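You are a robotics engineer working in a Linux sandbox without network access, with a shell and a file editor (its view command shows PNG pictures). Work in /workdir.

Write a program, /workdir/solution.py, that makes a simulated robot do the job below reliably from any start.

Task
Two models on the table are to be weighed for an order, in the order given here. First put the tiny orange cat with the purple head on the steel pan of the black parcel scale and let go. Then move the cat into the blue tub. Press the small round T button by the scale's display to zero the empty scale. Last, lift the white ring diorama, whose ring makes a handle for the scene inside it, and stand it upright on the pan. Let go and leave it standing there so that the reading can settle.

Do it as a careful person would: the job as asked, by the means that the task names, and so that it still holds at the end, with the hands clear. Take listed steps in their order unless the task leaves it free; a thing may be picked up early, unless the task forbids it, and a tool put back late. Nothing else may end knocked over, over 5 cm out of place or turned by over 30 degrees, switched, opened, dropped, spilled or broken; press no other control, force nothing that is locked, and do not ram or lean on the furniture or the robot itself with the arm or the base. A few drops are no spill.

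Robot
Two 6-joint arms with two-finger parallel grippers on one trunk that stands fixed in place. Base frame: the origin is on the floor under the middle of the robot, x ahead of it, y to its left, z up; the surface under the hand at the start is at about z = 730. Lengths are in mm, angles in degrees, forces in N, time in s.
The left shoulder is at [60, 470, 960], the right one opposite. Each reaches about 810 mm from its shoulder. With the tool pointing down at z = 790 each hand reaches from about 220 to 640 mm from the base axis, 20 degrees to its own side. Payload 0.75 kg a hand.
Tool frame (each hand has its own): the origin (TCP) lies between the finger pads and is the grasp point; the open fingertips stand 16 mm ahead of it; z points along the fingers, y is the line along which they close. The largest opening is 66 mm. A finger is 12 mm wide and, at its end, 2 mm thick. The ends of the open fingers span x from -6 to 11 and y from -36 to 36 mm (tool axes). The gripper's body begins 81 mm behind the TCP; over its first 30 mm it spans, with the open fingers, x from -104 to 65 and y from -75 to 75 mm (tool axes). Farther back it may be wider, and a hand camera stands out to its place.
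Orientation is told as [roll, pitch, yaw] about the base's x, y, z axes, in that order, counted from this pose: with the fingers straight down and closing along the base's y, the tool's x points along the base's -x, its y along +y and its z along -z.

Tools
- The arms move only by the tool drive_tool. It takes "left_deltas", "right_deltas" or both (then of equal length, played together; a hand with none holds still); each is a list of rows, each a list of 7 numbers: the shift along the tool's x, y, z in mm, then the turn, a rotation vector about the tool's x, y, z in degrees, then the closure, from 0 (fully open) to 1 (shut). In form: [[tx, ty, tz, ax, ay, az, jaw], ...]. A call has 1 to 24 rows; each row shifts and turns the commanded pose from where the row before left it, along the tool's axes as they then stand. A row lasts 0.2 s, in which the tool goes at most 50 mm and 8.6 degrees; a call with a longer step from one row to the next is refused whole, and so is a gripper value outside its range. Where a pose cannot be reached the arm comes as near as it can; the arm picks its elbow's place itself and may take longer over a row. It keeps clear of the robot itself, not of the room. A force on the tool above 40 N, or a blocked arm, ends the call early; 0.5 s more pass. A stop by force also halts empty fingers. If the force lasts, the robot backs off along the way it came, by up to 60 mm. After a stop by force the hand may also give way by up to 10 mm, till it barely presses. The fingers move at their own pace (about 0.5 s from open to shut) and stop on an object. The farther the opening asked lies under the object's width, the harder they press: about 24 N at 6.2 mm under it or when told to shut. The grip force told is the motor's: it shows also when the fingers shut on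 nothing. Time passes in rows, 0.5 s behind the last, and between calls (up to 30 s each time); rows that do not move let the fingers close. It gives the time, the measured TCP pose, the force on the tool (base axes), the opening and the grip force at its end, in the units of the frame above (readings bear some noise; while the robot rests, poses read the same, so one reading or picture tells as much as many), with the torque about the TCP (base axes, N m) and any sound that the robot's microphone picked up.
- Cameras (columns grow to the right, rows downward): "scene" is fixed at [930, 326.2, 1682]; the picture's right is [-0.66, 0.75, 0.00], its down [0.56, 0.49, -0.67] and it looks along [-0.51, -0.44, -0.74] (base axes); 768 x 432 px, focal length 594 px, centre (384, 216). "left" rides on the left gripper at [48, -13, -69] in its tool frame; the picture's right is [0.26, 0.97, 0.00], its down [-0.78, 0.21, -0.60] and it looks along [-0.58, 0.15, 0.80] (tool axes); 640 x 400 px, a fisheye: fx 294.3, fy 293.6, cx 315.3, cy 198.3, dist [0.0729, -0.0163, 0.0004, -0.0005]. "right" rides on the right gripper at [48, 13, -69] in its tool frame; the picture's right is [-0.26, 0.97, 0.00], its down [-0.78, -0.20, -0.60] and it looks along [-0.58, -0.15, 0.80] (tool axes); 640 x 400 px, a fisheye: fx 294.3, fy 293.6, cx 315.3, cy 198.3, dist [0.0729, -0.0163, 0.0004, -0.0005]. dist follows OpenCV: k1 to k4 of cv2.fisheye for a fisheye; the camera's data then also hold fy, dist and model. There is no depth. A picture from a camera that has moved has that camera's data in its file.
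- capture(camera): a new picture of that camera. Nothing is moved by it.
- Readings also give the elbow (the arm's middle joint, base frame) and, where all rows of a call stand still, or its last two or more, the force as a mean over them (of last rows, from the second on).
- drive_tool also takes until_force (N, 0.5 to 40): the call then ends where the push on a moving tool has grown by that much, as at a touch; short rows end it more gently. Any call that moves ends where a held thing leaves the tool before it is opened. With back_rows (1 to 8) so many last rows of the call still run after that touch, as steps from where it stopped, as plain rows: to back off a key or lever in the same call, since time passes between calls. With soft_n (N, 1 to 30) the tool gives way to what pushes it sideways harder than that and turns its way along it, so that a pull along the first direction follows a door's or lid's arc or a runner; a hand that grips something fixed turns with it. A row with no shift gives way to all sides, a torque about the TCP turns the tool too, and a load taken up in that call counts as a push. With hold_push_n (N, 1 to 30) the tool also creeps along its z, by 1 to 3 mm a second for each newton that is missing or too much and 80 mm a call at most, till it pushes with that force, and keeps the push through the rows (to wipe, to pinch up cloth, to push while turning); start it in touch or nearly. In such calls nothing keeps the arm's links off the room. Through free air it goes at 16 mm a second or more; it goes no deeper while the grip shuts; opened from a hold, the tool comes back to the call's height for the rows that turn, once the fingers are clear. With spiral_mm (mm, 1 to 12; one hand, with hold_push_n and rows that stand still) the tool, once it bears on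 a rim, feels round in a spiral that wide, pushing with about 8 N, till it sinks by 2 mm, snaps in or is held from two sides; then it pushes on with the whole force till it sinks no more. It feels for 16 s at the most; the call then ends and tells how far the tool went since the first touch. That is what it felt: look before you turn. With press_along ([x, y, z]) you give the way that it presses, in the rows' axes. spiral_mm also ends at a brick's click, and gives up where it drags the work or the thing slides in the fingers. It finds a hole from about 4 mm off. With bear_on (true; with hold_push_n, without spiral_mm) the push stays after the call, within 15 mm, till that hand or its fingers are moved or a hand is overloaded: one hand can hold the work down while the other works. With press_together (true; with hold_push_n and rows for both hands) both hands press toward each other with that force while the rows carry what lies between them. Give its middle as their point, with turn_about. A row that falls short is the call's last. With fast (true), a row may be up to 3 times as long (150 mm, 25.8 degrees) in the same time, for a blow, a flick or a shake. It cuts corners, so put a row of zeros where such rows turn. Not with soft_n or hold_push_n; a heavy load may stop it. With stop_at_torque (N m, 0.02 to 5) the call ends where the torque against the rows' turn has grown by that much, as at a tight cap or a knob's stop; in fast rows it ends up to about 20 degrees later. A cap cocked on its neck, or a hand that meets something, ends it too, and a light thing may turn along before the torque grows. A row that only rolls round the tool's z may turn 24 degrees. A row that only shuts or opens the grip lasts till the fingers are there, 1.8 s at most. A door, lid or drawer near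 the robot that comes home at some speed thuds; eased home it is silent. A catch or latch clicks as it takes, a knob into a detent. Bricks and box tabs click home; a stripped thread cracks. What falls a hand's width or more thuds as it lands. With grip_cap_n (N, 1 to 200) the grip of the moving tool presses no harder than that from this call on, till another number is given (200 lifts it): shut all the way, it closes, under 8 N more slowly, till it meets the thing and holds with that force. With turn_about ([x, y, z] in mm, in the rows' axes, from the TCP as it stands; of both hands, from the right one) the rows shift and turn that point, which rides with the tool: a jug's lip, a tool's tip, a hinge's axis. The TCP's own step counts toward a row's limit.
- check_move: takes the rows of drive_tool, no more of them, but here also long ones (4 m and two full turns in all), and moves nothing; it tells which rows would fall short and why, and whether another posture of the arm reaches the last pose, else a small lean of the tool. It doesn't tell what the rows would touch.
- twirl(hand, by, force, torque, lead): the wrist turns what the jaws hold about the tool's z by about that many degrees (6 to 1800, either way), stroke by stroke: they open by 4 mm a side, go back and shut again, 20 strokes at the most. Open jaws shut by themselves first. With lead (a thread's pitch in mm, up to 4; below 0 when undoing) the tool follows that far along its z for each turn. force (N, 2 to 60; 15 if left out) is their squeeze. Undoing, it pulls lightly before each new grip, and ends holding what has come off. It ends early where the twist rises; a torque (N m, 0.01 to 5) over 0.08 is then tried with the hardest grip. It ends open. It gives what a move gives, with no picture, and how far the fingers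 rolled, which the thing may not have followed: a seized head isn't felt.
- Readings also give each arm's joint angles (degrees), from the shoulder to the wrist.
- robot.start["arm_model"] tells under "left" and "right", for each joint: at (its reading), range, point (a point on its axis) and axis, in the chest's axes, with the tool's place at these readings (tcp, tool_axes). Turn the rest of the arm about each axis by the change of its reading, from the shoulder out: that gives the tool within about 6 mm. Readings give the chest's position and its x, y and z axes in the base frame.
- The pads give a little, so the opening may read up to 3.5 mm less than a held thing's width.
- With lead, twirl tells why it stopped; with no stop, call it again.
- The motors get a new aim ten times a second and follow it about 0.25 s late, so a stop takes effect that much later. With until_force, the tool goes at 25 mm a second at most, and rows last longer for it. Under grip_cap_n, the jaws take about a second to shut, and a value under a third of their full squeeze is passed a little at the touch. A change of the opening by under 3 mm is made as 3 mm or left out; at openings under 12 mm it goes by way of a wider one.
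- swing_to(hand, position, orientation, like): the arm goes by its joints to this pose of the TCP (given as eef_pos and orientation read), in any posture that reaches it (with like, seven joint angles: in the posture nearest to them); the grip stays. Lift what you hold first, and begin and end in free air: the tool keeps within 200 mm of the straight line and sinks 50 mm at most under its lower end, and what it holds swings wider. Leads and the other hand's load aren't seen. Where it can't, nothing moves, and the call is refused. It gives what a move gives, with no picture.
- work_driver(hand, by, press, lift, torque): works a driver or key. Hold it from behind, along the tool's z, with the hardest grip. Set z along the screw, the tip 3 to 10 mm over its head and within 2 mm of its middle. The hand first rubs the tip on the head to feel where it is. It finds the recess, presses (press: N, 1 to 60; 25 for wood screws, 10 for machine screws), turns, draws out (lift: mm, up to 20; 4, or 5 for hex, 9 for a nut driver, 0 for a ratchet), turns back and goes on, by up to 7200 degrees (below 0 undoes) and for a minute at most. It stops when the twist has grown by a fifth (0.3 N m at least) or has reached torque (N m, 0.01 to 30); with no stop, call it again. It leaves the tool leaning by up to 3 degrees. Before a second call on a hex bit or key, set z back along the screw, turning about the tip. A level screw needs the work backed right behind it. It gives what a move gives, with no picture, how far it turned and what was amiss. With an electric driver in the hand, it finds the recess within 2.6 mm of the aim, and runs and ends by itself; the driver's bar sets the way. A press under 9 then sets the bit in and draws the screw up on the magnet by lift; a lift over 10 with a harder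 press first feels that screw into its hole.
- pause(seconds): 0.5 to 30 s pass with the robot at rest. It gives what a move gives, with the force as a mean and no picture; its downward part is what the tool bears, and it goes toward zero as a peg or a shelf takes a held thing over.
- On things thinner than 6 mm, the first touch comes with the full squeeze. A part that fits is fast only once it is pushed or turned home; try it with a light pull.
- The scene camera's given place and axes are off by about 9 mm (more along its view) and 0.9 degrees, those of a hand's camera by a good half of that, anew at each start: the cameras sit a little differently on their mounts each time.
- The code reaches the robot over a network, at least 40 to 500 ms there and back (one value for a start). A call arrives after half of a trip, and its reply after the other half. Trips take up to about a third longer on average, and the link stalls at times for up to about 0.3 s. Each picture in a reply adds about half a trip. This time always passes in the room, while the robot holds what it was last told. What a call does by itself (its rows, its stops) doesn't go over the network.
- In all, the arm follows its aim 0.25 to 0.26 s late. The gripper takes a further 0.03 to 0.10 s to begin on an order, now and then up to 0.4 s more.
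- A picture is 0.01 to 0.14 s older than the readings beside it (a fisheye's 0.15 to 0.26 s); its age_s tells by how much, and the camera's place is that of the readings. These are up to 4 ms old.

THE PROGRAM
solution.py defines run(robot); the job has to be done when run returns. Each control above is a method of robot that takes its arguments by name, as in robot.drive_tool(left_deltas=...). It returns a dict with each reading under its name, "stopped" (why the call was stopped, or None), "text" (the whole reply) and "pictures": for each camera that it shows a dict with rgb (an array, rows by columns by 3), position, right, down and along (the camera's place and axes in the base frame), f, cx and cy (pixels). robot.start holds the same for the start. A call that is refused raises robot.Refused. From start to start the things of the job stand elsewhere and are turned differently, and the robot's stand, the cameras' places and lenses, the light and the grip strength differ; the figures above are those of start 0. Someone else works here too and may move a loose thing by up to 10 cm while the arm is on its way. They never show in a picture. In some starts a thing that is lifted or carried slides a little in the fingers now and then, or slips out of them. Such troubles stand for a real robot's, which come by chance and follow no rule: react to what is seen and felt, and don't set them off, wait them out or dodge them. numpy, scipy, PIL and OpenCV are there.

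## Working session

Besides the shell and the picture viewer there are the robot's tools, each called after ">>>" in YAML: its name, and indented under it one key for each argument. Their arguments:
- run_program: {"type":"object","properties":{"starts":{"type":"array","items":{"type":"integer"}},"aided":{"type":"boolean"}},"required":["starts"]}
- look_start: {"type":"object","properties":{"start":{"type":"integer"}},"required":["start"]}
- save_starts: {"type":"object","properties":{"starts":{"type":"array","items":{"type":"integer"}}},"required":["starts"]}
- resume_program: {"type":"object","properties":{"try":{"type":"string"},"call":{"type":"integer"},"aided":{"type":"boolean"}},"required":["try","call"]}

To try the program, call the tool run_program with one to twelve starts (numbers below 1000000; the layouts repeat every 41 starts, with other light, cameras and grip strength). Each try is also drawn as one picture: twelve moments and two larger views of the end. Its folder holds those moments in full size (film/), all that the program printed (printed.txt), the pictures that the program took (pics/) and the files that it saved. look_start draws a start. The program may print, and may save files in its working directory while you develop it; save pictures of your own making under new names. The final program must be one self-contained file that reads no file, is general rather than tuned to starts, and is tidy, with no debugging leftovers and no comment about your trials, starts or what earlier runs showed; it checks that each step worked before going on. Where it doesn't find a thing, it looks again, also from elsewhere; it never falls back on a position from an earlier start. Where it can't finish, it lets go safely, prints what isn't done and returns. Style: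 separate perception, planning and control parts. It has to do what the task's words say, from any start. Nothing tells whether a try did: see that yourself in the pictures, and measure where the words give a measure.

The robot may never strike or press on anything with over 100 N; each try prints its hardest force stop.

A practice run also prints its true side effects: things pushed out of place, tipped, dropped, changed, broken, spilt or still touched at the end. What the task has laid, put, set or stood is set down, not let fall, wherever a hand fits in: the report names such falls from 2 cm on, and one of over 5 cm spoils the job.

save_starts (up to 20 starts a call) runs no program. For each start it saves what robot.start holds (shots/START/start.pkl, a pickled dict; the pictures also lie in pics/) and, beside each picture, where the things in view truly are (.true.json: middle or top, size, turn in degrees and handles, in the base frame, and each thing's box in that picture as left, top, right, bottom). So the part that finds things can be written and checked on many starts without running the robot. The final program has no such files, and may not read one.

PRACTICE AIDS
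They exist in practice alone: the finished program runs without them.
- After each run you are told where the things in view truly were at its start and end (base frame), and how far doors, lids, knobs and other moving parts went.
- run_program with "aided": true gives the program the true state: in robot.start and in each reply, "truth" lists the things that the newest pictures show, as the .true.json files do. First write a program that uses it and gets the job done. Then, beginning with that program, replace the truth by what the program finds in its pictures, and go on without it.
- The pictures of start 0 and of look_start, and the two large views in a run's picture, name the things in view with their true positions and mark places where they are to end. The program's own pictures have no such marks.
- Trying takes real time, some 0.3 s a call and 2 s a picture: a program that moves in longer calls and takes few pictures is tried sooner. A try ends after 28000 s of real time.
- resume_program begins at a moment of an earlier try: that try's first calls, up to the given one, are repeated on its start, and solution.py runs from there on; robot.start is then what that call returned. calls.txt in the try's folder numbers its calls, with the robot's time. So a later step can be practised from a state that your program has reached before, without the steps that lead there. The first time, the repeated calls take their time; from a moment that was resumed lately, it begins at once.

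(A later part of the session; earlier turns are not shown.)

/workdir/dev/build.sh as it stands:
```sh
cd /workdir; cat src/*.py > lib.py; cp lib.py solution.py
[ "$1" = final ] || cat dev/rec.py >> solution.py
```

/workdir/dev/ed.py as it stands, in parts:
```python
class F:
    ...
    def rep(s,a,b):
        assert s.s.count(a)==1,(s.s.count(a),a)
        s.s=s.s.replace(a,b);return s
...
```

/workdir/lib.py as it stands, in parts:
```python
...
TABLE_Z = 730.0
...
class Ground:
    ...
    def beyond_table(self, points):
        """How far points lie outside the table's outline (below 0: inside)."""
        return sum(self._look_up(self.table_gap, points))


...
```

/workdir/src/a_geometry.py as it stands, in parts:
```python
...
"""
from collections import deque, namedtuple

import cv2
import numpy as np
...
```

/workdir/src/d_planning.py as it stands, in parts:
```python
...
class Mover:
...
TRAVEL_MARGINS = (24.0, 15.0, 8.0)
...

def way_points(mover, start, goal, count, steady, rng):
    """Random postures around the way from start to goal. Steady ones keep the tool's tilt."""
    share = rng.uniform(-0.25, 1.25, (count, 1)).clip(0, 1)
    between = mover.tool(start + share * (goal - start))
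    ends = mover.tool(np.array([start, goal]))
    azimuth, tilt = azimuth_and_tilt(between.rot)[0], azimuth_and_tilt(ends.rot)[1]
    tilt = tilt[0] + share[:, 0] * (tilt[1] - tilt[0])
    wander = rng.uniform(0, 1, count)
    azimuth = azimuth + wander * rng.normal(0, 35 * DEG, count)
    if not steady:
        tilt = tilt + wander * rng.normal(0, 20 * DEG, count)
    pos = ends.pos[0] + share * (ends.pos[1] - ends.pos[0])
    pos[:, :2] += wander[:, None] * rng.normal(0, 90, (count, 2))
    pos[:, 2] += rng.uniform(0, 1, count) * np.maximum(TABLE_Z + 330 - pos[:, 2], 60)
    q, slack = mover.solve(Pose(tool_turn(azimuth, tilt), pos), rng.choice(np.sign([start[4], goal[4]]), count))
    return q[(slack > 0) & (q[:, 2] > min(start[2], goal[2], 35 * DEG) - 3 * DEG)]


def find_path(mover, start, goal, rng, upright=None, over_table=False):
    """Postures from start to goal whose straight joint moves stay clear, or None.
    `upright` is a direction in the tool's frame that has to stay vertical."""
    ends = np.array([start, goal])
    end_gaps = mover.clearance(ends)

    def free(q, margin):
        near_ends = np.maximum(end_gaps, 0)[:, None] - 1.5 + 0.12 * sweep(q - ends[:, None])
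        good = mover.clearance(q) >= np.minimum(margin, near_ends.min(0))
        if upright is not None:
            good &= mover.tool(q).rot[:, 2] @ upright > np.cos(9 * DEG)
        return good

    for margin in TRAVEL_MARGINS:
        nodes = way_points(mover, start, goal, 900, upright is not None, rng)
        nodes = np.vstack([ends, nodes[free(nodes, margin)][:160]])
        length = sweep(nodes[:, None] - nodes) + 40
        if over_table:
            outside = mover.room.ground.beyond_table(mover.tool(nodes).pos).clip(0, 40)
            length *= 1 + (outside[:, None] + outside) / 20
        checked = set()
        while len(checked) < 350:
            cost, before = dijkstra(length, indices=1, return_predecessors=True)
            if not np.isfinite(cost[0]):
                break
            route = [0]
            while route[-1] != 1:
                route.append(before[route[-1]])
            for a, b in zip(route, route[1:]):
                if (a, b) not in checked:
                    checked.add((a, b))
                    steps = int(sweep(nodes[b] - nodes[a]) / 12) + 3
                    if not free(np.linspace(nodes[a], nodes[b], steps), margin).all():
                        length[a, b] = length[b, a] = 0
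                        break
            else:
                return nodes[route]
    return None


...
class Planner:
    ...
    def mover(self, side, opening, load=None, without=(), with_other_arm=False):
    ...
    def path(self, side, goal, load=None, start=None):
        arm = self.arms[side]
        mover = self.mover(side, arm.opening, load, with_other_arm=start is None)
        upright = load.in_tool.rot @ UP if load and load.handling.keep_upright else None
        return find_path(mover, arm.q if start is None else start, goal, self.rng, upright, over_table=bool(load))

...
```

```bash
cd /workdir && sleep 100; sort -n /tmp/p5a.txt /tmp/p5b.txt > /tmp/p5_old.txt; pkill -f p5.py; cp -r src /tmp/src_before_low; cat dev/ed.py; python3 - <<'EOF'
import sys; sys.path.insert(0,'dev')
from ed import F
with F('d_planning.py') as f:
    f.rep('''def way_points(mover, start, goal, count, steady, rng):
    """Random postures around the way from start to goal. Steady ones keep the tool's tilt."""''','''def way_points(mover, start, goal, rises, steady, rng):
    """Random postures around the way from start to goal, raised by the given shares of the height
    that clears everything. Steady ones keep the tool's tilt."""
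    count = len(rises)''')
    f.rep("pos[:, 2] += rng.uniform(0, 1, count) * np.maximum","pos[:, 2] += rises * np.maximum")
    f.rep('''upright=None, over_table=False):
    """Postures from start to goal whose straight joint moves stay clear, or None.
''','''upright=None, loaded=False):
    """Postures from start to goal whose straight joint moves stay clear, or None. A load is kept low over the table.
''')
    f.rep('''        nodes = way_points(mover, start, goal, 900, upright is not None, rng)
        nodes = np.vstack([ends, nodes[free(nodes, margin)][:160]])''','''        rises = rng.uniform(0, 1, 1500) ** (2 if loaded else 1)
        nodes = way_points(mover, start, goal, rises, upright is not None, rng)
        nodes = np.vstack([ends, nodes[free(nodes, margin)][:160]])''')
    f.rep('''        if over_table:
            outside = mover.room.ground.beyond_table(mover.tool(nodes).pos).clip(0, 40)
            length *= 1 + (outside[:, None] + outside) / 20
''','''        if loaded:
            tool = mover.tool(nodes).pos
            risk = mover.room.ground.beyond_table(tool).clip(0, 40) / 10 + ((tool[:, 2] - TABLE_Z) / 130) ** 2
            length *= 1 + risk[:, None] + risk
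''')
    f.rep("over_table=bool(load))","loaded=bool(load))")
EOF
sh dev/build.sh
(OMP_NUM_THREADS=1 python3 dev/p5.py $(seq 0 2 40) > /tmp/p5a.txt 2>&1 &) ; (OMP_NUM_THREADS=1 python3 dev/p5.py $(seq 1 2 40) > /tmp/p5b.txt 2>&1 &) ; sleep 460
```

```text
class F:
    def __init__(s,p): s.p='/workdir/src/'+p;s.s=open(s.p).read()
    def rep(s,a,b):
        assert s.s.count(a)==1,(s.s.count(a),a)
        s.s=s.s.replace(a,b);return s
    def cut(s,a,b,new):
        assert s.s.count(a)==1,(s.s.count(a),a)
        i=s.s.index(a);j=s.s.index(b,i+1) if b else len(s.s);s.s=s.s[:i]+new+s.s[j:];return s
    def __enter__(s): return s
    def __exit__(s,t,*a):
        if t is None: open(s.p,'w').write(s.s)
```

```bash
cd /workdir && for i in $(seq 56); do pgrep -f dev/p5.py >/dev/null || break; sleep 10; done; sort -n /tmp/p5a.txt /tmp/p5b.txt
```

```text
 0 | Cl max 51 mean 50 len 540 edge  43 Cr max 68 mean 57 len 320 edge  88 | Hr max119 mean 88 len 400 edge 154 | Rr max 50 mean 40 len 340 edge 150
 1 | Cr max 68 mean 63 len 390 edge  59 | Hr max112 mean 86 len 370 edge 121 | Rr max 78 mean 53 len 390 edge 150
 2 | Cl max 68 mean 56 len 370 edge 108 | Cr max103 mean 76 len 520 edge  79 | Rr max 64 mean 49 len 250 edge 150
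 3 | Hl max189 mean108 len1280 edge  11 | Cr max108 mean 85 len 530 edge 100 | Rr max 53 mean 47 len 280 edge 150
 4 | Cr max 68 mean 55 len 400 edge  31 | Cr max100 mean 71 len 520 edge 157 | Rl max 73 mean 56 len 280 edge 150
 5 | Cr max 68 mean 56 len 390 edge  76 | Hr max118 mean 86 len 420 edge 139 | Rl max 68 mean 50 len 310 edge 150
 6 | Cr max 68 mean 55 len 280 edge  58 | Hr max112 mean 85 len 440 edge  92 | Rl max 50 mean 43 len 420 edge 150
 7 | Cl max 50 mean 50 len  30 edge  42 Cl max 50 mean 50 len  10 edge  52 Cl max 50 mean 50 len  10 edge  52 Cl max 50 mean 50 len  10 edge  52 | Hl max 50 mean 50 len  10 edge  52 Hl max 50 mean 50 len  10 edge  52 Hl max 50 mean 50 len  10 edge  52 Hl max 50 mean 50 len  10 edge  52 | Rr max 50 mean 47 len 200 edge 145
 8 | Cr max 68 mean 59 len 400 edge  37 | Cr max103 mean 76 len 410 edge 139 | Rl max 53 mean 45 len 500 edge 150
 9 | Hl max 71 mean 62 len 790 edge  11 | Cr max128 mean 85 len 540 edge 120 | Rr max 50 mean 42 len 290 edge 150
10 | Cr max 68 mean 57 len 730 edge  22 | Hr max120 mean 89 len 420 edge 158 | Rr max 65 mean 50 len 360 edge 150
11 | Cl max 78 mean 64 len 460 edge  61 Cl max 50 mean 50 len  10 edge 322 Cl max 50 mean 50 len  10 edge 322 Cl max 50 mean 50 len  10 edge 322 | Rr max 62 mean 45 len 430 edge 119 Hl max 50 mean 50 len 220 edge 172 Hl max 50 mean 50 len  10 edge 172 Hl max 50 mean 50 len  10 edge 172 | Rr max 78 mean 55 len 380 edge 150
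12 | Cr max 73 mean 66 len 440 edge  38 | Cr max103 mean 81 len 440 edge 121 | Rl max 62 mean 47 len 330 edge 150
13 | Cr max 68 mean 58 len 330 edge  43 | Hr max114 mean 88 len 370 edge 107 | Rl max 32 mean 31 len 190 edge  82 Rr max 50 mean 47 len 320 edge  82
14 | Cl max 50 mean 50 len 290 edge  72 Cl max 50 mean 50 len  10 edge  72 Cl max 50 mean 50 len  10 edge  72 Cl max 50 mean 50 len  10 edge  72 | Cl max 50 mean 50 len  10 edge  72 Cl max 50 mean 50 len  10 edge  72 Cl max 50 mean 50 len  10 edge  72 Cl max 50 mean 50 len  10 edge  72 | Rr max 50 mean 46 len 260 edge 150
15 | Cr max 73 mean 67 len 710 edge  39 | Cr max114 mean 86 len 510 edge  97 | Rr max 50 mean 45 len 290 edge 150
16 | Cl max 73 mean 62 len 560 edge  64 | Cr max120 mean 85 len 420 edge 119 | Rr max 57 mean 48 len 220 edge 150
17 | Rl max 39 mean 36 len 430 edge 112 Cr max 68 mean 56 len 490 edge  38 | Hr max105 mean 80 len 440 edge  93 | Rr max 50 mean 39 len 340 edge 150
18 | Cl max 96 mean 79 len 510 edge  39 Hl max105 mean 58 len 960 edge  82 | Cr max 99 mean 79 len 480 edge 118 | Rr max 54 mean 48 len 300 edge 121
20 | Cr max 92 mean 71 len 510 edge  30 | Hr max107 mean 76 len 530 edge 158 | Rr max 50 mean 42 len 390 edge 150
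22 | Cr max 68 mean 53 len 640 edge  29 | Hr max114 mean 89 len 370 edge 149 | Rl max 32 mean 29 len 240 edge  82 Rr max 50 mean 47 len 340 edge  82
24 | Cl max 82 mean 69 len1010 edge  29 | Hr max116 mean 84 len 380 edge 140 | Rl max 57 mean 45 len 320 edge 150
26 | Cl max 68 mean 52 len 590 edge  38 | Hr max119 mean 81 len 480 edge 105 | Rl max 63 mean 48 len 330 edge 150
28 | Cr max 71 mean 47 len 350 edge  43 | Cr max115 mean 84 len 480 edge 159 | Rl max 34 mean 31 len 340 edge  82 Rr max 50 mean 47 len 320 edge  82
```

```bash
cd /workdir && pkill -f dev/p5.py; python3 - <<'EOF'
import sys; sys.path.insert(0,'dev')
from ed import F
with F('d_planning.py') as f:
    f.rep('''    for margin in TRAVEL_MARGINS:
        rises = rng.uniform(0, 1, 1500) ** (2 if loaded else 1)
''','''    for margin, low in product(TRAVEL_MARGINS, (True, False) if loaded else (False,)):
        rises = rng.uniform(0, 1, 1200) ** (2 if low else 1)
''')
    f.rep('''            risk = mover.room.ground.beyond_table(tool).clip(0, 40) / 10 + ((tool[:, 2] - TABLE_Z) / 130) ** 2
''','''            near_edge = (mover.room.ground.beyond_table(tool) + 35).clip(0, 75)
            risk = near_edge / 25 + low * ((tool[:, 2] - TABLE_Z) / 130) ** 2
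''')
    f.rep('''stay clear, or None. A load is kept low over the table.
    `upright`''','''stay clear, or None.
    A load is kept over the table and, where that can be done, low.
    `upright`''')
with F('a_geometry.py') as f:
    f.rep("from collections import deque, namedtuple\n","from collections import deque, namedtuple\nfrom itertools import product\n")
EOF
sh dev/build.sh
(OMP_NUM_THREADS=1 python3 dev/p5.py $(seq 0 2 40) > /tmp/p5a.txt 2>&1 &) ; (OMP_NUM_THREADS=1 python3 dev/p5.py $(seq 1 2 40) > /tmp/p5b.txt 2>&1 &) ; sleep 560
```

```text
(no output)
```

```bash
cd /workdir && for i in $(seq 56); do pgrep -f "python3 dev/p[5].py" >/dev/null || break; sleep 10; done; sort -n /tmp/p5a.txt /tmp/p5b.txt
```

```text
 0 | Cl max 53 mean 52 len 540 edge  42 Cr max 68 mean 58 len 290 edge  66 | Hr max144 mean 98 len 420 edge 154 | Rr max 50 mean 41 len 350 edge 150
 1 | Cr max 68 mean 61 len 360 edge  45 | Hr max113 mean 87 len 400 edge 121 | Rr max 74 mean 46 len 410 edge 150
 2 | Cl max 68 mean 53 len 420 edge  77 | Cr max121 mean 85 len 460 edge  79 | Rr max 56 mean 46 len 240 edge 150
 3 | Cl max233 mean163 len 820 edge  42 | Cr max144 mean102 len 540 edge 100 | Rr max 50 mean 45 len 280 edge 150
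 4 | Cr max 68 mean 56 len 400 edge  32 | Cr max119 mean 93 len 500 edge 155 | Rl max 56 mean 47 len 300 edge 150
 5 | Cr max 68 mean 58 len 350 edge  49 | Hr max119 mean 87 len 410 edge 139 | Rl max 73 mean 53 len 320 edge 150
 6 | Cr max 68 mean 54 len 260 edge  58 | Hr max110 mean 84 len 500 edge  92 | Rl max 52 mean 44 len 390 edge 150
 7 | Cr max236 mean156 len 520 edge  40 | Hr max148 mean 98 len 550 edge 155 | Rr max 50 mean 46 len 200 edge 145
 8 | Cr max 68 mean 60 len 420 edge  22 | Cr max151 mean 99 len 420 edge 139 | Rl max 65 mean 50 len 500 edge 150
 9 | Hl max197 mean135 len 700 edge  42 | Cr max125 mean 79 len 500 edge 120 | Rr max 59 mean 49 len 300 edge 150
10 | Cr max 77 mean 60 len 680 edge  22 | Hr max119 mean 87 len 430 edge 158 | Rr max 51 mean 43 len 370 edge 150
11 | Cl max272 mean187 len1210 edge  38 | Hr max118 mean 82 len 490 edge 117 | Rr max 53 mean 48 len 240 edge 114
12 | Cr max 68 mean 62 len 500 edge  44 | Cr max119 mean 90 len 460 edge 121 | Rl max 67 mean 51 len 330 edge 150
13 | Cr max 68 mean 61 len 340 edge  26 | Hr max119 mean 90 len 440 edge  92 | Rl max 32 mean 31 len 190 edge  82 Rr max 50 mean 45 len 330 edge  67
14 | Cl max 50 mean 50 len 290 edge  72 Cr max250 mean161 len 610 edge  73 | Cr max111 mean 88 len 430 edge 125 | Rr max 50 mean 48 len 270 edge 150
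15 | Cr max 68 mean 61 len 700 edge  37 | Cr max119 mean 89 len 520 edge  97 | Rr max 57 mean 48 len 280 edge 150
16 | Cl max 68 mean 62 len 500 edge  43 | Cr max151 mean 99 len 400 edge 119 | Rr max 50 mean 45 len 230 edge 150
17 | Hr max231 mean158 len 610 edge  42 | Hr max112 mean 93 len 420 edge  93 | Rl max 32 mean 30 len 130 edge  82 Rr max 51 mean 48 len 330 edge  85
18 | Cl max247 mean167 len 810 edge  36 | Cr max140 mean 99 len 460 edge 117 | Rr max 57 mean 51 len 290 edge 121
19 | Cr max 68 mean 59 len 410 edge  36 | Hr max127 mean 90 len 390 edge 120 | Rr max 71 mean 48 len 360 edge 150
20 | Cr max 71 mean 64 len 620 edge  33 | Hr max120 mean 83 len 470 edge 159 | Rr max 50 mean 42 len 390 edge 150
21 | Cr max 68 mean 58 len 630 edge  72 | Cr max112 mean 87 len 570 edge 153 | Rl max 32 mean 29 len 290 edge 102 Rr max 50 mean 46 len 370 edge 103
22 | Cr max 68 mean 54 len 560 edge  31 | Hr max112 mean 92 len 400 edge 149 | Rl max 32 mean 29 len 240 edge  82 Rr max 50 mean 45 len 330 edge  85
23 | Cr max 68 mean 51 len 400 edge  33 | Hr max146 mean101 len 390 edge 135 | Rl max 54 mean 45 len 390 edge 150
24 | Cl max 78 mean 67 len1200 edge  57 | Hr max146 mean101 len 420 edge 139 | Rl max 65 mean 50 len 310 edge 150
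25 | Cr max 80 mean 69 len 490 edge  40 | Hr max176 mean111 len 390 edge 159 | Rr max 68 mean 51 len 250 edge 150
26 | Cl max 75 mean 61 len 560 edge  38 | Hr max144 mean 96 len 490 edge 105 | Rl max 67 mean 49 len 330 edge 150
27 | Cr max 70 mean 57 len 420 edge  58 | Hr max142 mean 97 len 440 edge 114 | Rr max 68 mean 51 len 240 edge 150
28 | Cr max 68 mean 48 len 360 edge  43 | Cr max111 mean 78 len 470 edge 157 | Rl max 33 mean 31 len 330 edge  82 Rr max 50 mean 45 len 330 edge  67
29 | Cr max 68 mean 54 len 270 edge 112 | Cr max147 mean100 len 440 edge 102 | Rl max 66 mean 57 len 340 edge 142
30 | Cr max257 mean176 len 640 edge  13 | Hr max113 mean 90 len 390 edge 159 | Rr max 50 mean 46 len 230 edge  89
31 | Cl max243 mean149 len 680 edge  33 | Hr max115 mean 84 len 400 edge 119 | Rl max 59 mean 52 len 490 edge 139
32 | Hr max291 mean169 len 610 edge  36 | Hr max114 mean 91 len 320 edge 158 | Rr max 53 mean 48 len 200 edge 145
33 | Cl max 51 mean 51 len 260 edge  46 Cr max202 mean135 len 490 edge  84 | Hr max148 mean 91 len 510 edge  58 | Rr max 55 mean 44 len 270 edge 150
```

```bash
cd /workdir && pkill -f "python3 dev/p[5].py"; python3 - <<'EOF'
import sys; sys.path.insert(0,'dev')
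from ed import F
with F('d_planning.py') as f:
    f.rep('''            near_edge = (mover.room.ground.beyond_table(tool) + 35).clip(0, 75)
            risk = near_edge / 25 + low * ((tool[:, 2] - TABLE_Z) / 130) ** 2
''','''            near_edge = (mover.room.ground.beyond_table(tool) + 70).clip(0, 100)
            risk = (near_edge / 40) ** 2 + low * ((tool[:, 2] - TABLE_Z) / 130) ** 2
''')
    f.rep('''                        length[a, b] = length[b, a] = 0
''','''                        length[a, b] = length[b, a] = 0
                        doubt = np.where(np.isin(np.arange(len(nodes)), list({a, b} - {0, 1})), 1.02, 1)
                        length *= doubt[:, None] * doubt
''')
EOF
sh dev/build.sh
(OMP_NUM_THREADS=1 python3 dev/p5.py $(seq 0 2 40) > /tmp/p5a.txt 2>&1 &) ; (OMP_NUM_THREADS=1 python3 dev/p5.py $(seq 1 2 40) > /tmp/p5b.txt 2>&1 &) ; sleep 570
```

```text
(no output)
```

```bash
cd /workdir && for i in $(seq 57); do pgrep -f "python3 dev/p[5].py" >/dev/null || break; sleep 10; done; sort -n /tmp/p5a.txt /tmp/p5b.txt
```

```text
 0 | Cl max 61 mean 56 len 540 edge  43 Cr max 68 mean 58 len 290 edge  66 | Hr max135 mean 97 len 420 edge 154 | Rr max 54 mean 44 len 340 edge 150
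 1 | Cr max 81 mean 68 len 350 edge  92 | Hr max113 mean 87 len 400 edge 121 | Rr max 96 mean 59 len 410 edge 150
 2 | Cl max 68 mean 53 len 420 edge  77 | Cr max121 mean 85 len 460 edge  79 | Rr max 56 mean 46 len 240 edge 150
 3 | Cl max260 mean183 len 890 edge  41 | Cr max112 mean 87 len 560 edge 100 | Rr max 50 mean 44 len 280 edge 150
 4 | Cr max 68 mean 56 len 400 edge  32 | Cr max147 mean 96 len 430 edge 158 | Rl max 56 mean 47 len 300 edge 150
 5 | Cr max 68 mean 56 len 350 edge  65 | Hr max119 mean 87 len 410 edge 139 | Rl max 73 mean 53 len 320 edge 150
 6 | Cr max 68 mean 54 len 260 edge  58 | Hr max110 mean 84 len 500 edge  92 | Rl max 52 mean 44 len 390 edge 150
 7 | Cr max277 mean190 len 640 edge  40 | Hr max114 mean 85 len 600 edge 154 | Rr max 50 mean 45 len 200 edge 145
 8 | Cr max 76 mean 68 len 460 edge  40 | Cr max112 mean 84 len 480 edge 139 | Rl max 73 mean 53 len 490 edge 150
 9 | Hl max132 mean106 len 790 edge  42 | Cr max119 mean 81 len 520 edge 119 | Rr max 50 mean 43 len 300 edge 150
10 | Cr max 82 mean 60 len 760 edge  22 | Hr max119 mean 87 len 430 edge 158 | Rr max 51 mean 43 len 370 edge 150
11 | Cl max251 mean172 len1250 edge  52 | Hr max138 mean 95 len 450 edge 117 | Rr max 50 mean 44 len 240 edge 116
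12 | Cr max 73 mean 65 len 490 edge  46 | Cr max112 mean 87 len 470 edge 121 | Rl max 99 mean 66 len 340 edge 150
13 | Cr max 77 mean 68 len 400 edge  49 | Hr max119 mean 90 len 440 edge  92 | Rl max 32 mean 31 len 190 edge  82 Rr max 50 mean 46 len 320 edge  77
14 | Cl max 50 mean 50 len 290 edge  72 Cr max271 mean182 len 700 edge  73 | Cr max118 mean 89 len 440 edge 125 | Rr max 55 mean 50 len 250 edge 149
15 | Cr max100 mean 72 len 650 edge  37 | Cr max112 mean 86 len 560 edge  97 | Rr max 51 mean 45 len 280 edge 150
16 | Cl max 77 mean 64 len 500 edge  69 | Cr max147 mean 97 len 460 edge 119 | Rr max 51 mean 45 len 220 edge 150
17 | Hr max282 mean187 len 680 edge  38 | Hr max144 mean 99 len 420 edge  93 | Rl max 32 mean 30 len 130 edge  82 Rr max 50 mean 44 len 340 edge  77
18 | Cl max237 mean179 len 860 edge  36 | Cr max145 mean101 len 480 edge 117 | Rr max 51 mean 46 len 300 edge 120
19 | Cr max 79 mean 68 len 370 edge  73 | Hr max112 mean 84 len 510 edge 120 | Rr max 96 mean 60 len 380 edge 150
20 | Cr max 73 mean 66 len 620 edge  34 | Hr max142 mean 95 len 570 edge 149 | Rr max 55 mean 46 len 370 edge 150
21 | Cr max 68 mean 58 len 670 edge  62 | Cr max112 mean 87 len 570 edge 153 | Rl max 32 mean 29 len 290 edge 102 Rr max 50 mean 46 len 370 edge 103
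22 | Cr max 79 mean 65 len 560 edge  33 | Hr max119 mean 93 len 440 edge 149 | Rl max 32 mean 29 len 240 edge  82 Rr max 50 mean 45 len 330 edge  85
23 | Cr max 68 mean 49 len 390 edge  34 | Hr max144 mean 98 len 410 edge  82 | Rl max 57 mean 48 len 390 edge 150
24 | Cl max165 mean125 len 900 edge  97 | Hr max163 mean102 len 420 edge 139 | Rl max 57 mean 47 len 300 edge 150
25 | Cr max 80 mean 69 len 490 edge  40 | Hr max111 mean 86 len 440 edge 159 | Rr max 56 mean 46 len 260 edge 150
26 | Cl max 79 mean 66 len 570 edge  39 | Hr max115 mean 85 len 530 edge 105 | Rl max 85 mean 59 len 340 edge 150
27 | Cr max 70 mean 60 len 420 edge  58 | Hr max109 mean 83 len 590 edge 114 | Rr max 56 mean 46 len 240 edge 150
28 | Cr max 68 mean 50 len 380 edge  44 | Cr max111 mean 84 len 450 edge 157 | Rl max 33 mean 31 len 330 edge  82 Rr max 50 mean 46 len 320 edge  77
29 | Cr max 68 mean 54 len 270 edge 112 | Cr max125 mean 82 len 520 edge 102 | Rl max 66 mean 57 len 340 edge 142
30 | Cr max259 mean191 len 670 edge  41 | Hr max138 mean 96 len 380 edge 159 | Rr max 50 mean 45 len 240 edge  87
31 | Cl max235 mean170 len 740 edge  30 | Hr max122 mean 88 len 440 edge 119 | Rl max 59 mean 52 len 490 edge 139
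32 | Cr max281 mean177 len 640 edge  37 | Hr max144 mean103 len 330 edge 159 | Rr max 50 mean 45 len 190 edge 145
33 | Cl max 51 mean 51 len 260 edge  46 Cr max253 mean160 len 580 edge  83 | Hr max134 mean 88 len 440 edge  58 | Rr max 63 mean 50 len 270 edge 150
34 | Cr max 68 mean 60 len 420 edge  32 | Cr max112 mean 84 len 450 edge 159 | Rr max 51 mean 44 len 250 edge 150
35 | Cl max 56 mean 53 len 290 edge  42 Cr max281 mean193 len 720 edge  73 | Cr max130 mean 88 len 430 edge 157 | Rr max 68 mean 56 len 270 edge 149
36 | Cr max232 mean169 len 740 edge  61 | Hr max141 mean 96 len 520 edge 157 | Rr max 53 mean 49 len 250 edge 150
37 | Cr max221 mean156 len 550 edge  26 | Cr max110 mean 86 len 460 edge 149 | Rr max 58 mean 48 len 280 edge 150
38 | Cr max 68 mean 54 len 390 edge  67 | Hr max119 mean 90 len 460 edge  86 | Rl max 63 mean 55 len 370 edge 142
39 | Cr max 70 mean 62 len 340 edge  25 | Cr max112 mean 85 len 460 edge  94 | Rl max 57 mean 47 len 370 edge 149
40 | Cl max 50 mean 50 len 230 edge  42 Cr max 78 mean 66 len 720 edge  57 | Cr max125 mean 81 len 520 edge  90 | Rr max 50 mean 44 len 320 edge 150
```

```bash
cd /workdir && python3 - <<'EOF'
import sys; sys.path.insert(0,'dev')
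from ed import F
with F('d_planning.py') as f:
    f.rep('''                        doubt = np.where(np.isin(np.arange(len(nodes)), list({a, b} - {0, 1})), 1.02, 1)
                        length *= doubt[:, None] * doubt
''','')
EOF
sh dev/build.sh final; python3 -c "import solution"; awk 'length>120' solution.py; python3 -m pyflakes solution.py 2>&1 | head; grep -n "open(\|pickle\|truth\|print(" solution.py; sed -n '/^def way_points/,/^    return None/p' solution.py; wc solution.py; md5sum solution.py
```

```text
python3.13: No module named pyflakes
1903:                print("Trying again:", setback)
1974:        print("Not done (%s): %s." % (trouble, "; ".join(words for words, _ in steps)))
1978:        print("The hands could not be taken away (%s)." % trouble)
def way_points(mover, start, goal, rises, steady, rng):
    """Random postures around the way from start to goal, raised by the given shares of the height
    that clears everything. Steady ones keep the tool's tilt."""
    count = len(rises)
    share = rng.uniform(-0.25, 1.25, (count, 1)).clip(0, 1)
    between = mover.tool(start + share * (goal - start))
    ends = mover.tool(np.array([start, goal]))
    azimuth, tilt = azimuth_and_tilt(between.rot)[0], azimuth_and_tilt(ends.rot)[1]
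    tilt = tilt[0] + share[:, 0] * (tilt[1] - tilt[0])
    wander = rng.uniform(0, 1, count)
    azimuth = azimuth + wander * rng.normal(0, 35 * DEG, count)
    if not steady:
        tilt = tilt + wander * rng.normal(0, 20 * DEG, count)
    pos = ends.pos[0] + share * (ends.pos[1] - ends.pos[0])
    pos[:, :2] += wander[:, None] * rng.normal(0, 90, (count, 2))
    pos[:, 2] += rises * np.maximum(TABLE_Z + 330 - pos[:, 2], 60)
    q, slack = mover.solve(Pose(tool_turn(azimuth, tilt), pos), rng.choice(np.sign([start[4], goal[4]]), count))
    return q[(slack > 0) & (q[:, 2] > min(start[2], goal[2], 35 * DEG) - 3 * DEG)]


def find_path(mover, start, goal, rng, upright=None, loaded=False):
    """Postures from start to goal whose straight joint moves stay clear, or None.
    A load is kept over the table and, where that can be done, low.
    `upright` is a direction in the tool's frame that has to stay vertical."""
    ends = np.array([start, goal])
    end_gaps = mover.clearance(ends)

    def free(q, margin):
        near_ends = np.maximum(end_gaps, 0)[:, None] - 1.5 + 0.12 * sweep(q - ends[:, None])
        good = mover.clearance(q) >= np.minimum(margin, near_ends.min(0))
        if upright is not None:
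            good &= mover.tool(q).rot[:, 2] @ upright > np.cos(9 * DEG)
        return good

    for margin, low in product(TRAVEL_MARGINS, (True, False) if loaded else (False,)):
        rises = rng.uniform(0, 1, 1200) ** (2 if low else 1)
        nodes = way_points(mover, start, goal, rises, upright is not None, rng)
        nodes = np.vstack([ends, nodes[free(nodes, margin)][:160]])
        length = sweep(nodes[:, None] - nodes) + 40
        if loaded:
            tool = mover.tool(nodes).pos
            near_edge = (mover.room.ground.beyond_table(tool) + 70).clip(0, 100)
            risk = (near_edge / 40) ** 2 + low * ((tool[:, 2] - TABLE_Z) / 130) ** 2
            length *= 1 + risk[:, None] + risk
        checked = set()
        while len(checked) < 350:
            cost, before = dijkstra(length, indices=1, return_predecessors=True)
            if not np.isfinite(cost[0]):
                break
            route = [0]
            while route[-1] != 1:
                route.append(before[route[-1]])
            for a, b in zip(route, route[1:]):
                if (a, b) not in checked:
                    checked.add((a, b))
                    steps = int(sweep(nodes[b] - nodes[a]) / 12) + 3
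                    if not free(np.linspace(nodes[a], nodes[b], steps), margin).all():
                        length[a, b] = length[b, a] = 0
                        break
            else:
                return nodes[route]
    return None
 1978 10677 97213 solution.py
de1a9e7603c7b52c7c868447a70a54ac  solution.py
```

```bash
cd /workdir && cat src/b_pictures.py
```

```text
# ======================================================================================
# Perception: pictures and the outlines of the things
# ======================================================================================

def whiteness(r, g, b):
    dimmest, brightest = np.minimum(np.minimum(r, g), b), np.maximum(np.maximum(r, g), b)
    return 1.8 * np.minimum(dimmest, 100) * dimmest / (brightest + 1) + 0.4 * dimmest


# Colour measures in which a thing stands out from the wooden top, whatever the exposure.
CHANNELS = {
    "dark": lambda r, g, b: b - 2 * r,
    "bright": lambda r, g, b: g,
    "black": lambda r, g, b: -r,
    "white": whiteness,
    "blue": lambda r, g, b: b - r,
}


class Picture:
    """One picture with its lens, the camera's pose as read and, on a hand, the arm's state."""

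    def __init__(self, camera, data, q=None, opening=None):
        self.camera, self.q, self.opening = camera, q, opening
        self.rgb = np.asarray(data["rgb"])
        axes = np.stack([data["right"], data["down"], data["along"]], 1)
        self.read_pose = Pose(nearest_rotation(axes), np.array(data["position"], float))
        self.focal = np.array([data["f"], data.get("fy", data["f"])])
        self.centre = np.array([data["cx"], data["cy"]])
        self.fisheye = np.array(data["dist"]) if data.get("model") == "fisheye" else None
        self.hidden = np.zeros(self.rgb.shape[:2], np.uint8)
        self._channels = {}

    def channel(self, name):
        if name not in self._channels:
            smooth = cv2.GaussianBlur(self.rgb.astype(np.float32), (0, 0), 0.7)
            self._channels[name] = CHANNELS[name](*cv2.split(smooth))
        return self._channels[name]

    def _stretch(self, angle):
        return 1 + np.polyval(np.append(self.fisheye[::-1], 0), angle ** 2)

    def project(self, points):
        """Pixels of points that are given in the camera's frame."""
        side = np.hypot(points[..., 0], points[..., 1]) + 1e-9
        if self.fisheye is None:
            gain = 1 / np.maximum(points[..., 2], 1e-3)
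        else:
            angle = np.minimum(np.arctan2(side, points[..., 2]), 1.5)
            gain = angle * self._stretch(angle) / side
        return points[..., :2] * gain[..., None] * self.focal + self.centre

    def rays(self, pixels):
        """Unit directions in the camera's frame."""
        flat = (np.asarray(pixels, float) - self.centre) / self.focal
        radius = np.linalg.norm(flat, axis=-1, keepdims=True) + 1e-9
        angle = np.arctan(radius)
        if self.fisheye is not None:
            for _ in range(10):
                angle = radius / self._stretch(angle)
        return np.concatenate([flat / radius * np.sin(angle), np.cos(angle)], -1)

    @staticmethod
    def nearest(image, pixels):
        col = np.clip(pixels[..., 0] + 0.5, 0, image.shape[1] - 1).astype(int)
        row = np.clip(pixels[..., 1] + 0.5, 0, image.shape[0] - 1).astype(int)
        return image[row, col]

    def inside(self, pixels):
        size = np.array(self.rgb.shape[1::-1])
        framed = ((pixels > 2) & (pixels < size - 3)).all(-1)
        if self.fisheye is not None:
            framed &= np.linalg.norm(pixels - self.centre, axis=-1) < 0.53 * size[0]
        return framed

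    def shows(self, pixels):
        return self.inside(pixels) & (self.nearest(self.hidden, pixels) == 0)

    def hide(self, points, grow=3):
        """Marks the part of the picture that a convex body covers (points in the camera's frame)."""
        hull = cv2.convexHull(np.clip(self.project(points), -5000, 5000).astype(np.int32))
        cv2.fillConvexPoly(self.hidden, hull, 1)
        cv2.polylines(self.hidden, [hull], True, 1, 2 * grow + 1)


class Edges(namedtuple("Edges", "point along face_a face_b outward channel")):
    """Points on a thing's edges. An edge shows as an outline where just one of its faces is seen;
    there its colour measure drops in the outward direction."""

    @staticmethod
    def of(point, along, face_a, face_b, channel, outward=None):
        outward = np.add(face_a, face_b) if outward is None else outward
        vectors = [np.broadcast_to(unit(v), point.shape) for v in (along, face_a, face_b, outward)]
        return Edges(point, *vectors, np.full(len(point), channel, object))

    @staticmethod
    def join(parts):
        return Edges(*(np.concatenate(column) for column in zip(*parts)))

    def pick(self, index):
        return Edges(*(column[index] for column in self))

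    def on_outline(self, eye):
        """Which points lie on the outline, for eyes (..., 3) in the thing's frame."""
        sees = [eye @ face.T > (self.point * face).sum(1) for face in (self.face_a, self.face_b)]
        return sees[0] != sees[1]


def rounded_rectangle(half_x, half_y, radius, spacing, z=0.0):
    """Points on a level rounded rectangle, and their outward normals."""
    points, normals = [], []
    for quarter, (ahead, aside) in enumerate([(half_x, half_y), (half_y, half_x)] * 2):
        count = max(2, round(2 * (aside - radius) / spacing))
        run = (np.arange(count) + 0.5) / count * 2 - 1
        bend = np.array([22.5, 67.5] if radius else []) * DEG
        corner = np.stack([np.cos(bend), np.sin(bend), 0 * bend], 1)
        turn = rot_z(quarter * np.pi / 2)
        points += [grid_of([ahead], run * (aside - radius), [z]) @ turn.T,
                   (corner * radius + [ahead - radius, aside - radius, z]) @ turn.T]
        normals += [np.tile(turn[:, 0], (count, 1)), corner @ turn.T]
    return np.vstack(points), np.vstack(normals)


def marking(points, normals, channel):
    """The border of something printed on a level face."""
    return Edges.of(points, np.cross(UP, normals), UP, -UP, channel, normals)


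# The scale's frame: origin on the table under its middle, x from the display to the far end.
SCALE_HALF = np.array([110.0, 85.0])
SCALE_HEIGHT, SCALE_PLATE, SCALE_CORNER = 18.0, 4.0, 20.5
PAN_MIDDLE = np.array([18.0, 0.0, SCALE_HEIGHT])
PAN_HALF = np.array([70.0, 73.0])
DISPLAY_MIDDLE = np.array([-86.0, 0.0, 20.0])
DISPLAY_HALF = np.array([12.3, 30.3])
BUTTON_TOP = np.array([-86.0, -55.0, 21.0])
BUTTON_RADIUS = 8.7

# The ring's frame: origin on the table under its middle, y along its axis.
RING_RADIUS, RING_HALF_WIDTH, RING_WALL = 95.0, 22.0, 8.0
RING_MIDDLE = np.array([0.0, 0.0, 103.0])
RING_FOOT_HALF = np.array([55.0, 32.0, 4.0])

# The tub's frame: origin on the table under its middle, y along its length.
TUB_HALF = np.array([90.0, 125.0])
TUB_HEIGHT, TUB_TAPER, TUB_CORNER, TUB_FLOOR = 80.0, 8.0, 14.0, 4.0

# A finger, in the tool's frame: its tip edge and how its sides flare with the distance from the tip.
FINGER_TIP_Z = 16.0
FINGER_TIP_X = (-0.6, 9.15)
FINGER_FLARE_X = (-0.363, 0.2)
FINGER_TIP_THICKNESS = 2.15
FINGER_FLARE_Y = (0.1, 0.433)


def scale_edges():
    """The plate's lower edge is used only from nearly above: from the side it merges with its shadow."""
    top, normal = rounded_rectangle(*SCALE_HALF, SCALE_CORNER, 9.0, SCALE_HEIGHT)
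    display, facing = rounded_rectangle(*DISPLAY_HALF, 0.0, 5.0)
    around = rot_z(np.arange(12) * np.pi / 6)[..., 0]
    along = np.cross(UP, normal)
    return Edges.join([Edges.of(top, along, UP, normal, "dark"),
                       Edges.of(top - SCALE_PLATE * UP, along, normal - 0.3 * UP, normal, "dark"),
                       marking(display + DISPLAY_MIDDLE, facing, "bright"),
                       marking(around * BUTTON_RADIUS + BUTTON_TOP, around, "bright")])


def ring_edges():
    """The band's lower part is left out where it would be seen against the white foot."""
    step, axis = 5 * DEG, np.array([0.0, 1.0, 0.0])
    angle = np.arange(-140 * DEG, 141 * DEG, step)
    radial, before, after = (rot_y(angle + shift)[..., 2] for shift in (0, -step / 2, step / 2))
    band = RING_MIDDLE + RING_RADIUS * radial
    rims = [Edges.of(band + side * RING_HALF_WIDTH * axis, np.cross(axis, radial), radial, side * axis, "white")
            for side in (-1, 1)]
    horizons = [Edges.of(band + across * RING_HALF_WIDTH * axis, axis, before, after, "white")
                .pick(np.abs(angle) < 105 * DEG) for across in np.linspace(-0.8, 0.8, 5)]
    return Edges.join(rims + horizons)


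def tub_edges():
    top, normal = rounded_rectangle(*TUB_HALF, TUB_CORNER, 12.0, TUB_HEIGHT)
    wall, along = normal * TUB_HEIGHT - UP * TUB_TAPER, np.cross(UP, normal)
    return Edges.join([Edges.of(top, along, UP, unit(wall), "blue"),
                       Edges.of(top - TUB_HEIGHT * UP - TUB_TAPER * normal, along, -UP, unit(wall), "blue")])


def finger_line(side, opening, depth, front, outer):
    """Points on one of a finger's four long edges, at these distances from its tip."""
    depth = np.asarray(depth, float)
    across = opening / 2 + outer * FINGER_TIP_THICKNESS + FINGER_FLARE_Y[outer] * depth
    return np.stack([FINGER_TIP_X[front] + FINGER_FLARE_X[front] * depth, side * across, FINGER_TIP_Z - depth], -1)


def finger_hulls(opening):
    """Convex pieces that make up the two fingers, each as points along its edges."""
    hulls = []
    for side in (-1, 1):
        hulls.append(np.vstack([finger_line(side, opening, np.linspace(0, 90, 10), front, outer)
                                for front in (0, 1) for outer in (0, 1)]))
        knuckle = grid_of([5, 27], [6, 20, 34], [-29, -45, -70])
        hulls.append((knuckle + [0, opening / 2, 0]) * [1, side, 1])
    return hulls


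def finger_edges(opening):
    """The fingers' outline as a hand's own camera sees it."""
    parts, to_camera = [], np.array([1.0, 0.0, -1.0])
    for side in (-1, 1):
        ends = [finger_line(side, opening, 0, front, 0) for front in (0, 1)]
        lines = [(np.linspace(*ends, 7)[1:-1], [0, -side, 1]),
                 (finger_line(side, opening, np.linspace(3, 50, 14), 0, 0), [-1, -side, 0]),
                 (finger_line(side, opening, np.linspace(3, 36, 12), 1, 1), [1, 0.3 * side, 0.3])]
        parts += [Edges.of(line, line[-1] - line[0], to_camera, -to_camera, "black", outward)
                  for line, outward in lines]
    return Edges.join(parts)


# ======================================================================================
# Perception: fitting an outline to a picture
# ======================================================================================

Match = namedtuple("Match", "point pixel normal found")


def match_edges(picture, edges, pose, reach, least_step=25.0):
    """Looks across each outline point, `reach` pixels either way, for the step in its colour measure."""
    edges = edges.pick(edges.on_outline(pose.inverse().pos))
    pixel, ahead, beside = (picture.project(pose.apply(edges.point + 0.1 * shift))
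                            for shift in (0, edges.along, edges.outward))
    normal = unit((ahead - pixel)[:, ::-1] * [1, -1])
    normal *= np.where(((beside - pixel) * normal).sum(1) < 0, -1, 1)[:, None]
    offsets = np.arange(-reach - 1.5, reach + 1.6, 0.25)
    probes = pixel[:, None] + normal[:, None] * offsets[:, None]
    profile = np.zeros(probes.shape[:2])
    for name in set(edges.channel):
        rows = edges.channel == name
        profile[rows] = ndimage.map_coordinates(picture.channel(name), probes[rows].T[::-1], order=1, mode="nearest").T
    step = (profile[:, :-10] - profile[:, 10:]) * picture.shows(probes[:, 5:-5])
    best = (step * (1 - 0.3 * (offsets[5:-5] / reach) ** 2)).argmax(1)
    found = (step[np.arange(len(best)), best] > least_step) & (best > 0) & (best < step.shape[1] - 1)
    seen = picture.shows(pixel)
    return Match(edges.point[seen], (pixel + normal * offsets[best + 5, None])[seen], normal[seen], found[seen])


def misfit(picture, match, pose):
    return ((picture.project(pose.apply(match.point)) - match.pixel) * match.normal).sum(1)


def misfit_slopes(picture, match, pose):
    """How the misfits change with a small turn and shift in the camera's frame."""
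    points = pose.apply(match.point)
    moved = picture.project(points[:, None] + 0.01 * np.eye(3)) - picture.project(points)[:, None]
    gradient = (moved * match.normal[:, None]).sum(2) / 0.01
    return np.hstack([np.cross(points, gradient), gradient])


Fit = namedtuple("Fit", "pose support seen slopes misfits")


def fit_outline(picture, edges, guess, spread, reaches):
    """Refines a thing's pose in the camera's frame. `spread` says how far it may turn and shift
    about its own origin. The support is the share of the outline in view that the picture confirms."""
    pose = guess
    for reach in reaches:
        match = match_edges(picture, edges, pose, reach)
        width = max(reach / 4, 0.6)
        for _ in range(4):
            error = misfit(picture, match, pose)
            weight = match.found / np.sqrt(1 + (error / width) ** 2) / width
            lever = np.cross(pose.pos, pose.rot.T).T
            own = np.block([[pose.rot, np.zeros((3, 3))], [lever, pose.rot]])
            away = guess.inverse() @ pose
            system = np.vstack([misfit_slopes(picture, match, pose) @ own * weight[:, None], np.diag(1 / spread)])
            target = np.concatenate([error * weight, np.append(vector_of_rot(away.rot), away.pos) / spread])
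            pose = pose @ nudge(-np.linalg.lstsq(system, target, rcond=None)[0])
    error = misfit(picture, match, pose)
    good = match.found & (np.abs(error) < 1.3)
    whole = max(edges.on_outline(pose.inverse().pos).sum(), 1)
    return Fit(pose, good.sum() / max(len(good), 1), len(good) / whole,
               misfit_slopes(picture, match, pose)[good], error[good])


def outline_score(picture, edges, poses, probe):
    """For many poses: how well the colour drops from `probe` mm inside the outline to as far outside."""
    active = edges.on_outline(poses.inverse().pos)
    inner, outer = (picture.project(poses.apply(edges.point + side * probe * edges.outward)) for side in (-1, 1))
    step = np.zeros(active.shape)
    for name in set(edges.channel):
        cols, image = edges.channel == name, picture.channel(name)
        step[:, cols] = picture.nearest(image, inner[:, cols]) - picture.nearest(image, outer[:, cols])
    usable = active & picture.shows(inner) & picture.shows(outer)
    merit = np.clip(step / 50, -0.5, 1) - 0.25
    return (merit * usable).sum(1) / np.maximum(active.sum(1), 1)


def search_outline(picture, edges, poses, probe, keep):
    """The best few of many poses in the camera's frame, no two of them alike."""
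    scores = np.concatenate([outline_score(picture, edges, poses.pick(slice(i, i + 3000)), probe)
                             for i in range(0, len(poses.pos), 3000)] + [np.zeros(0)])
    best = []
    while len(best) < keep and scores.size and scores.max() > 0.03:
        top = poses.pick(scores.argmax())
        best.append(top)
        alike = np.abs((poses.rot[:, :, 0] * top.rot[:, 0]).sum(1)) > np.cos(25 * DEG)
        scores[alike & (np.linalg.norm(poses.pos - top.pos, axis=1) < 30)] = 0
    return best
```

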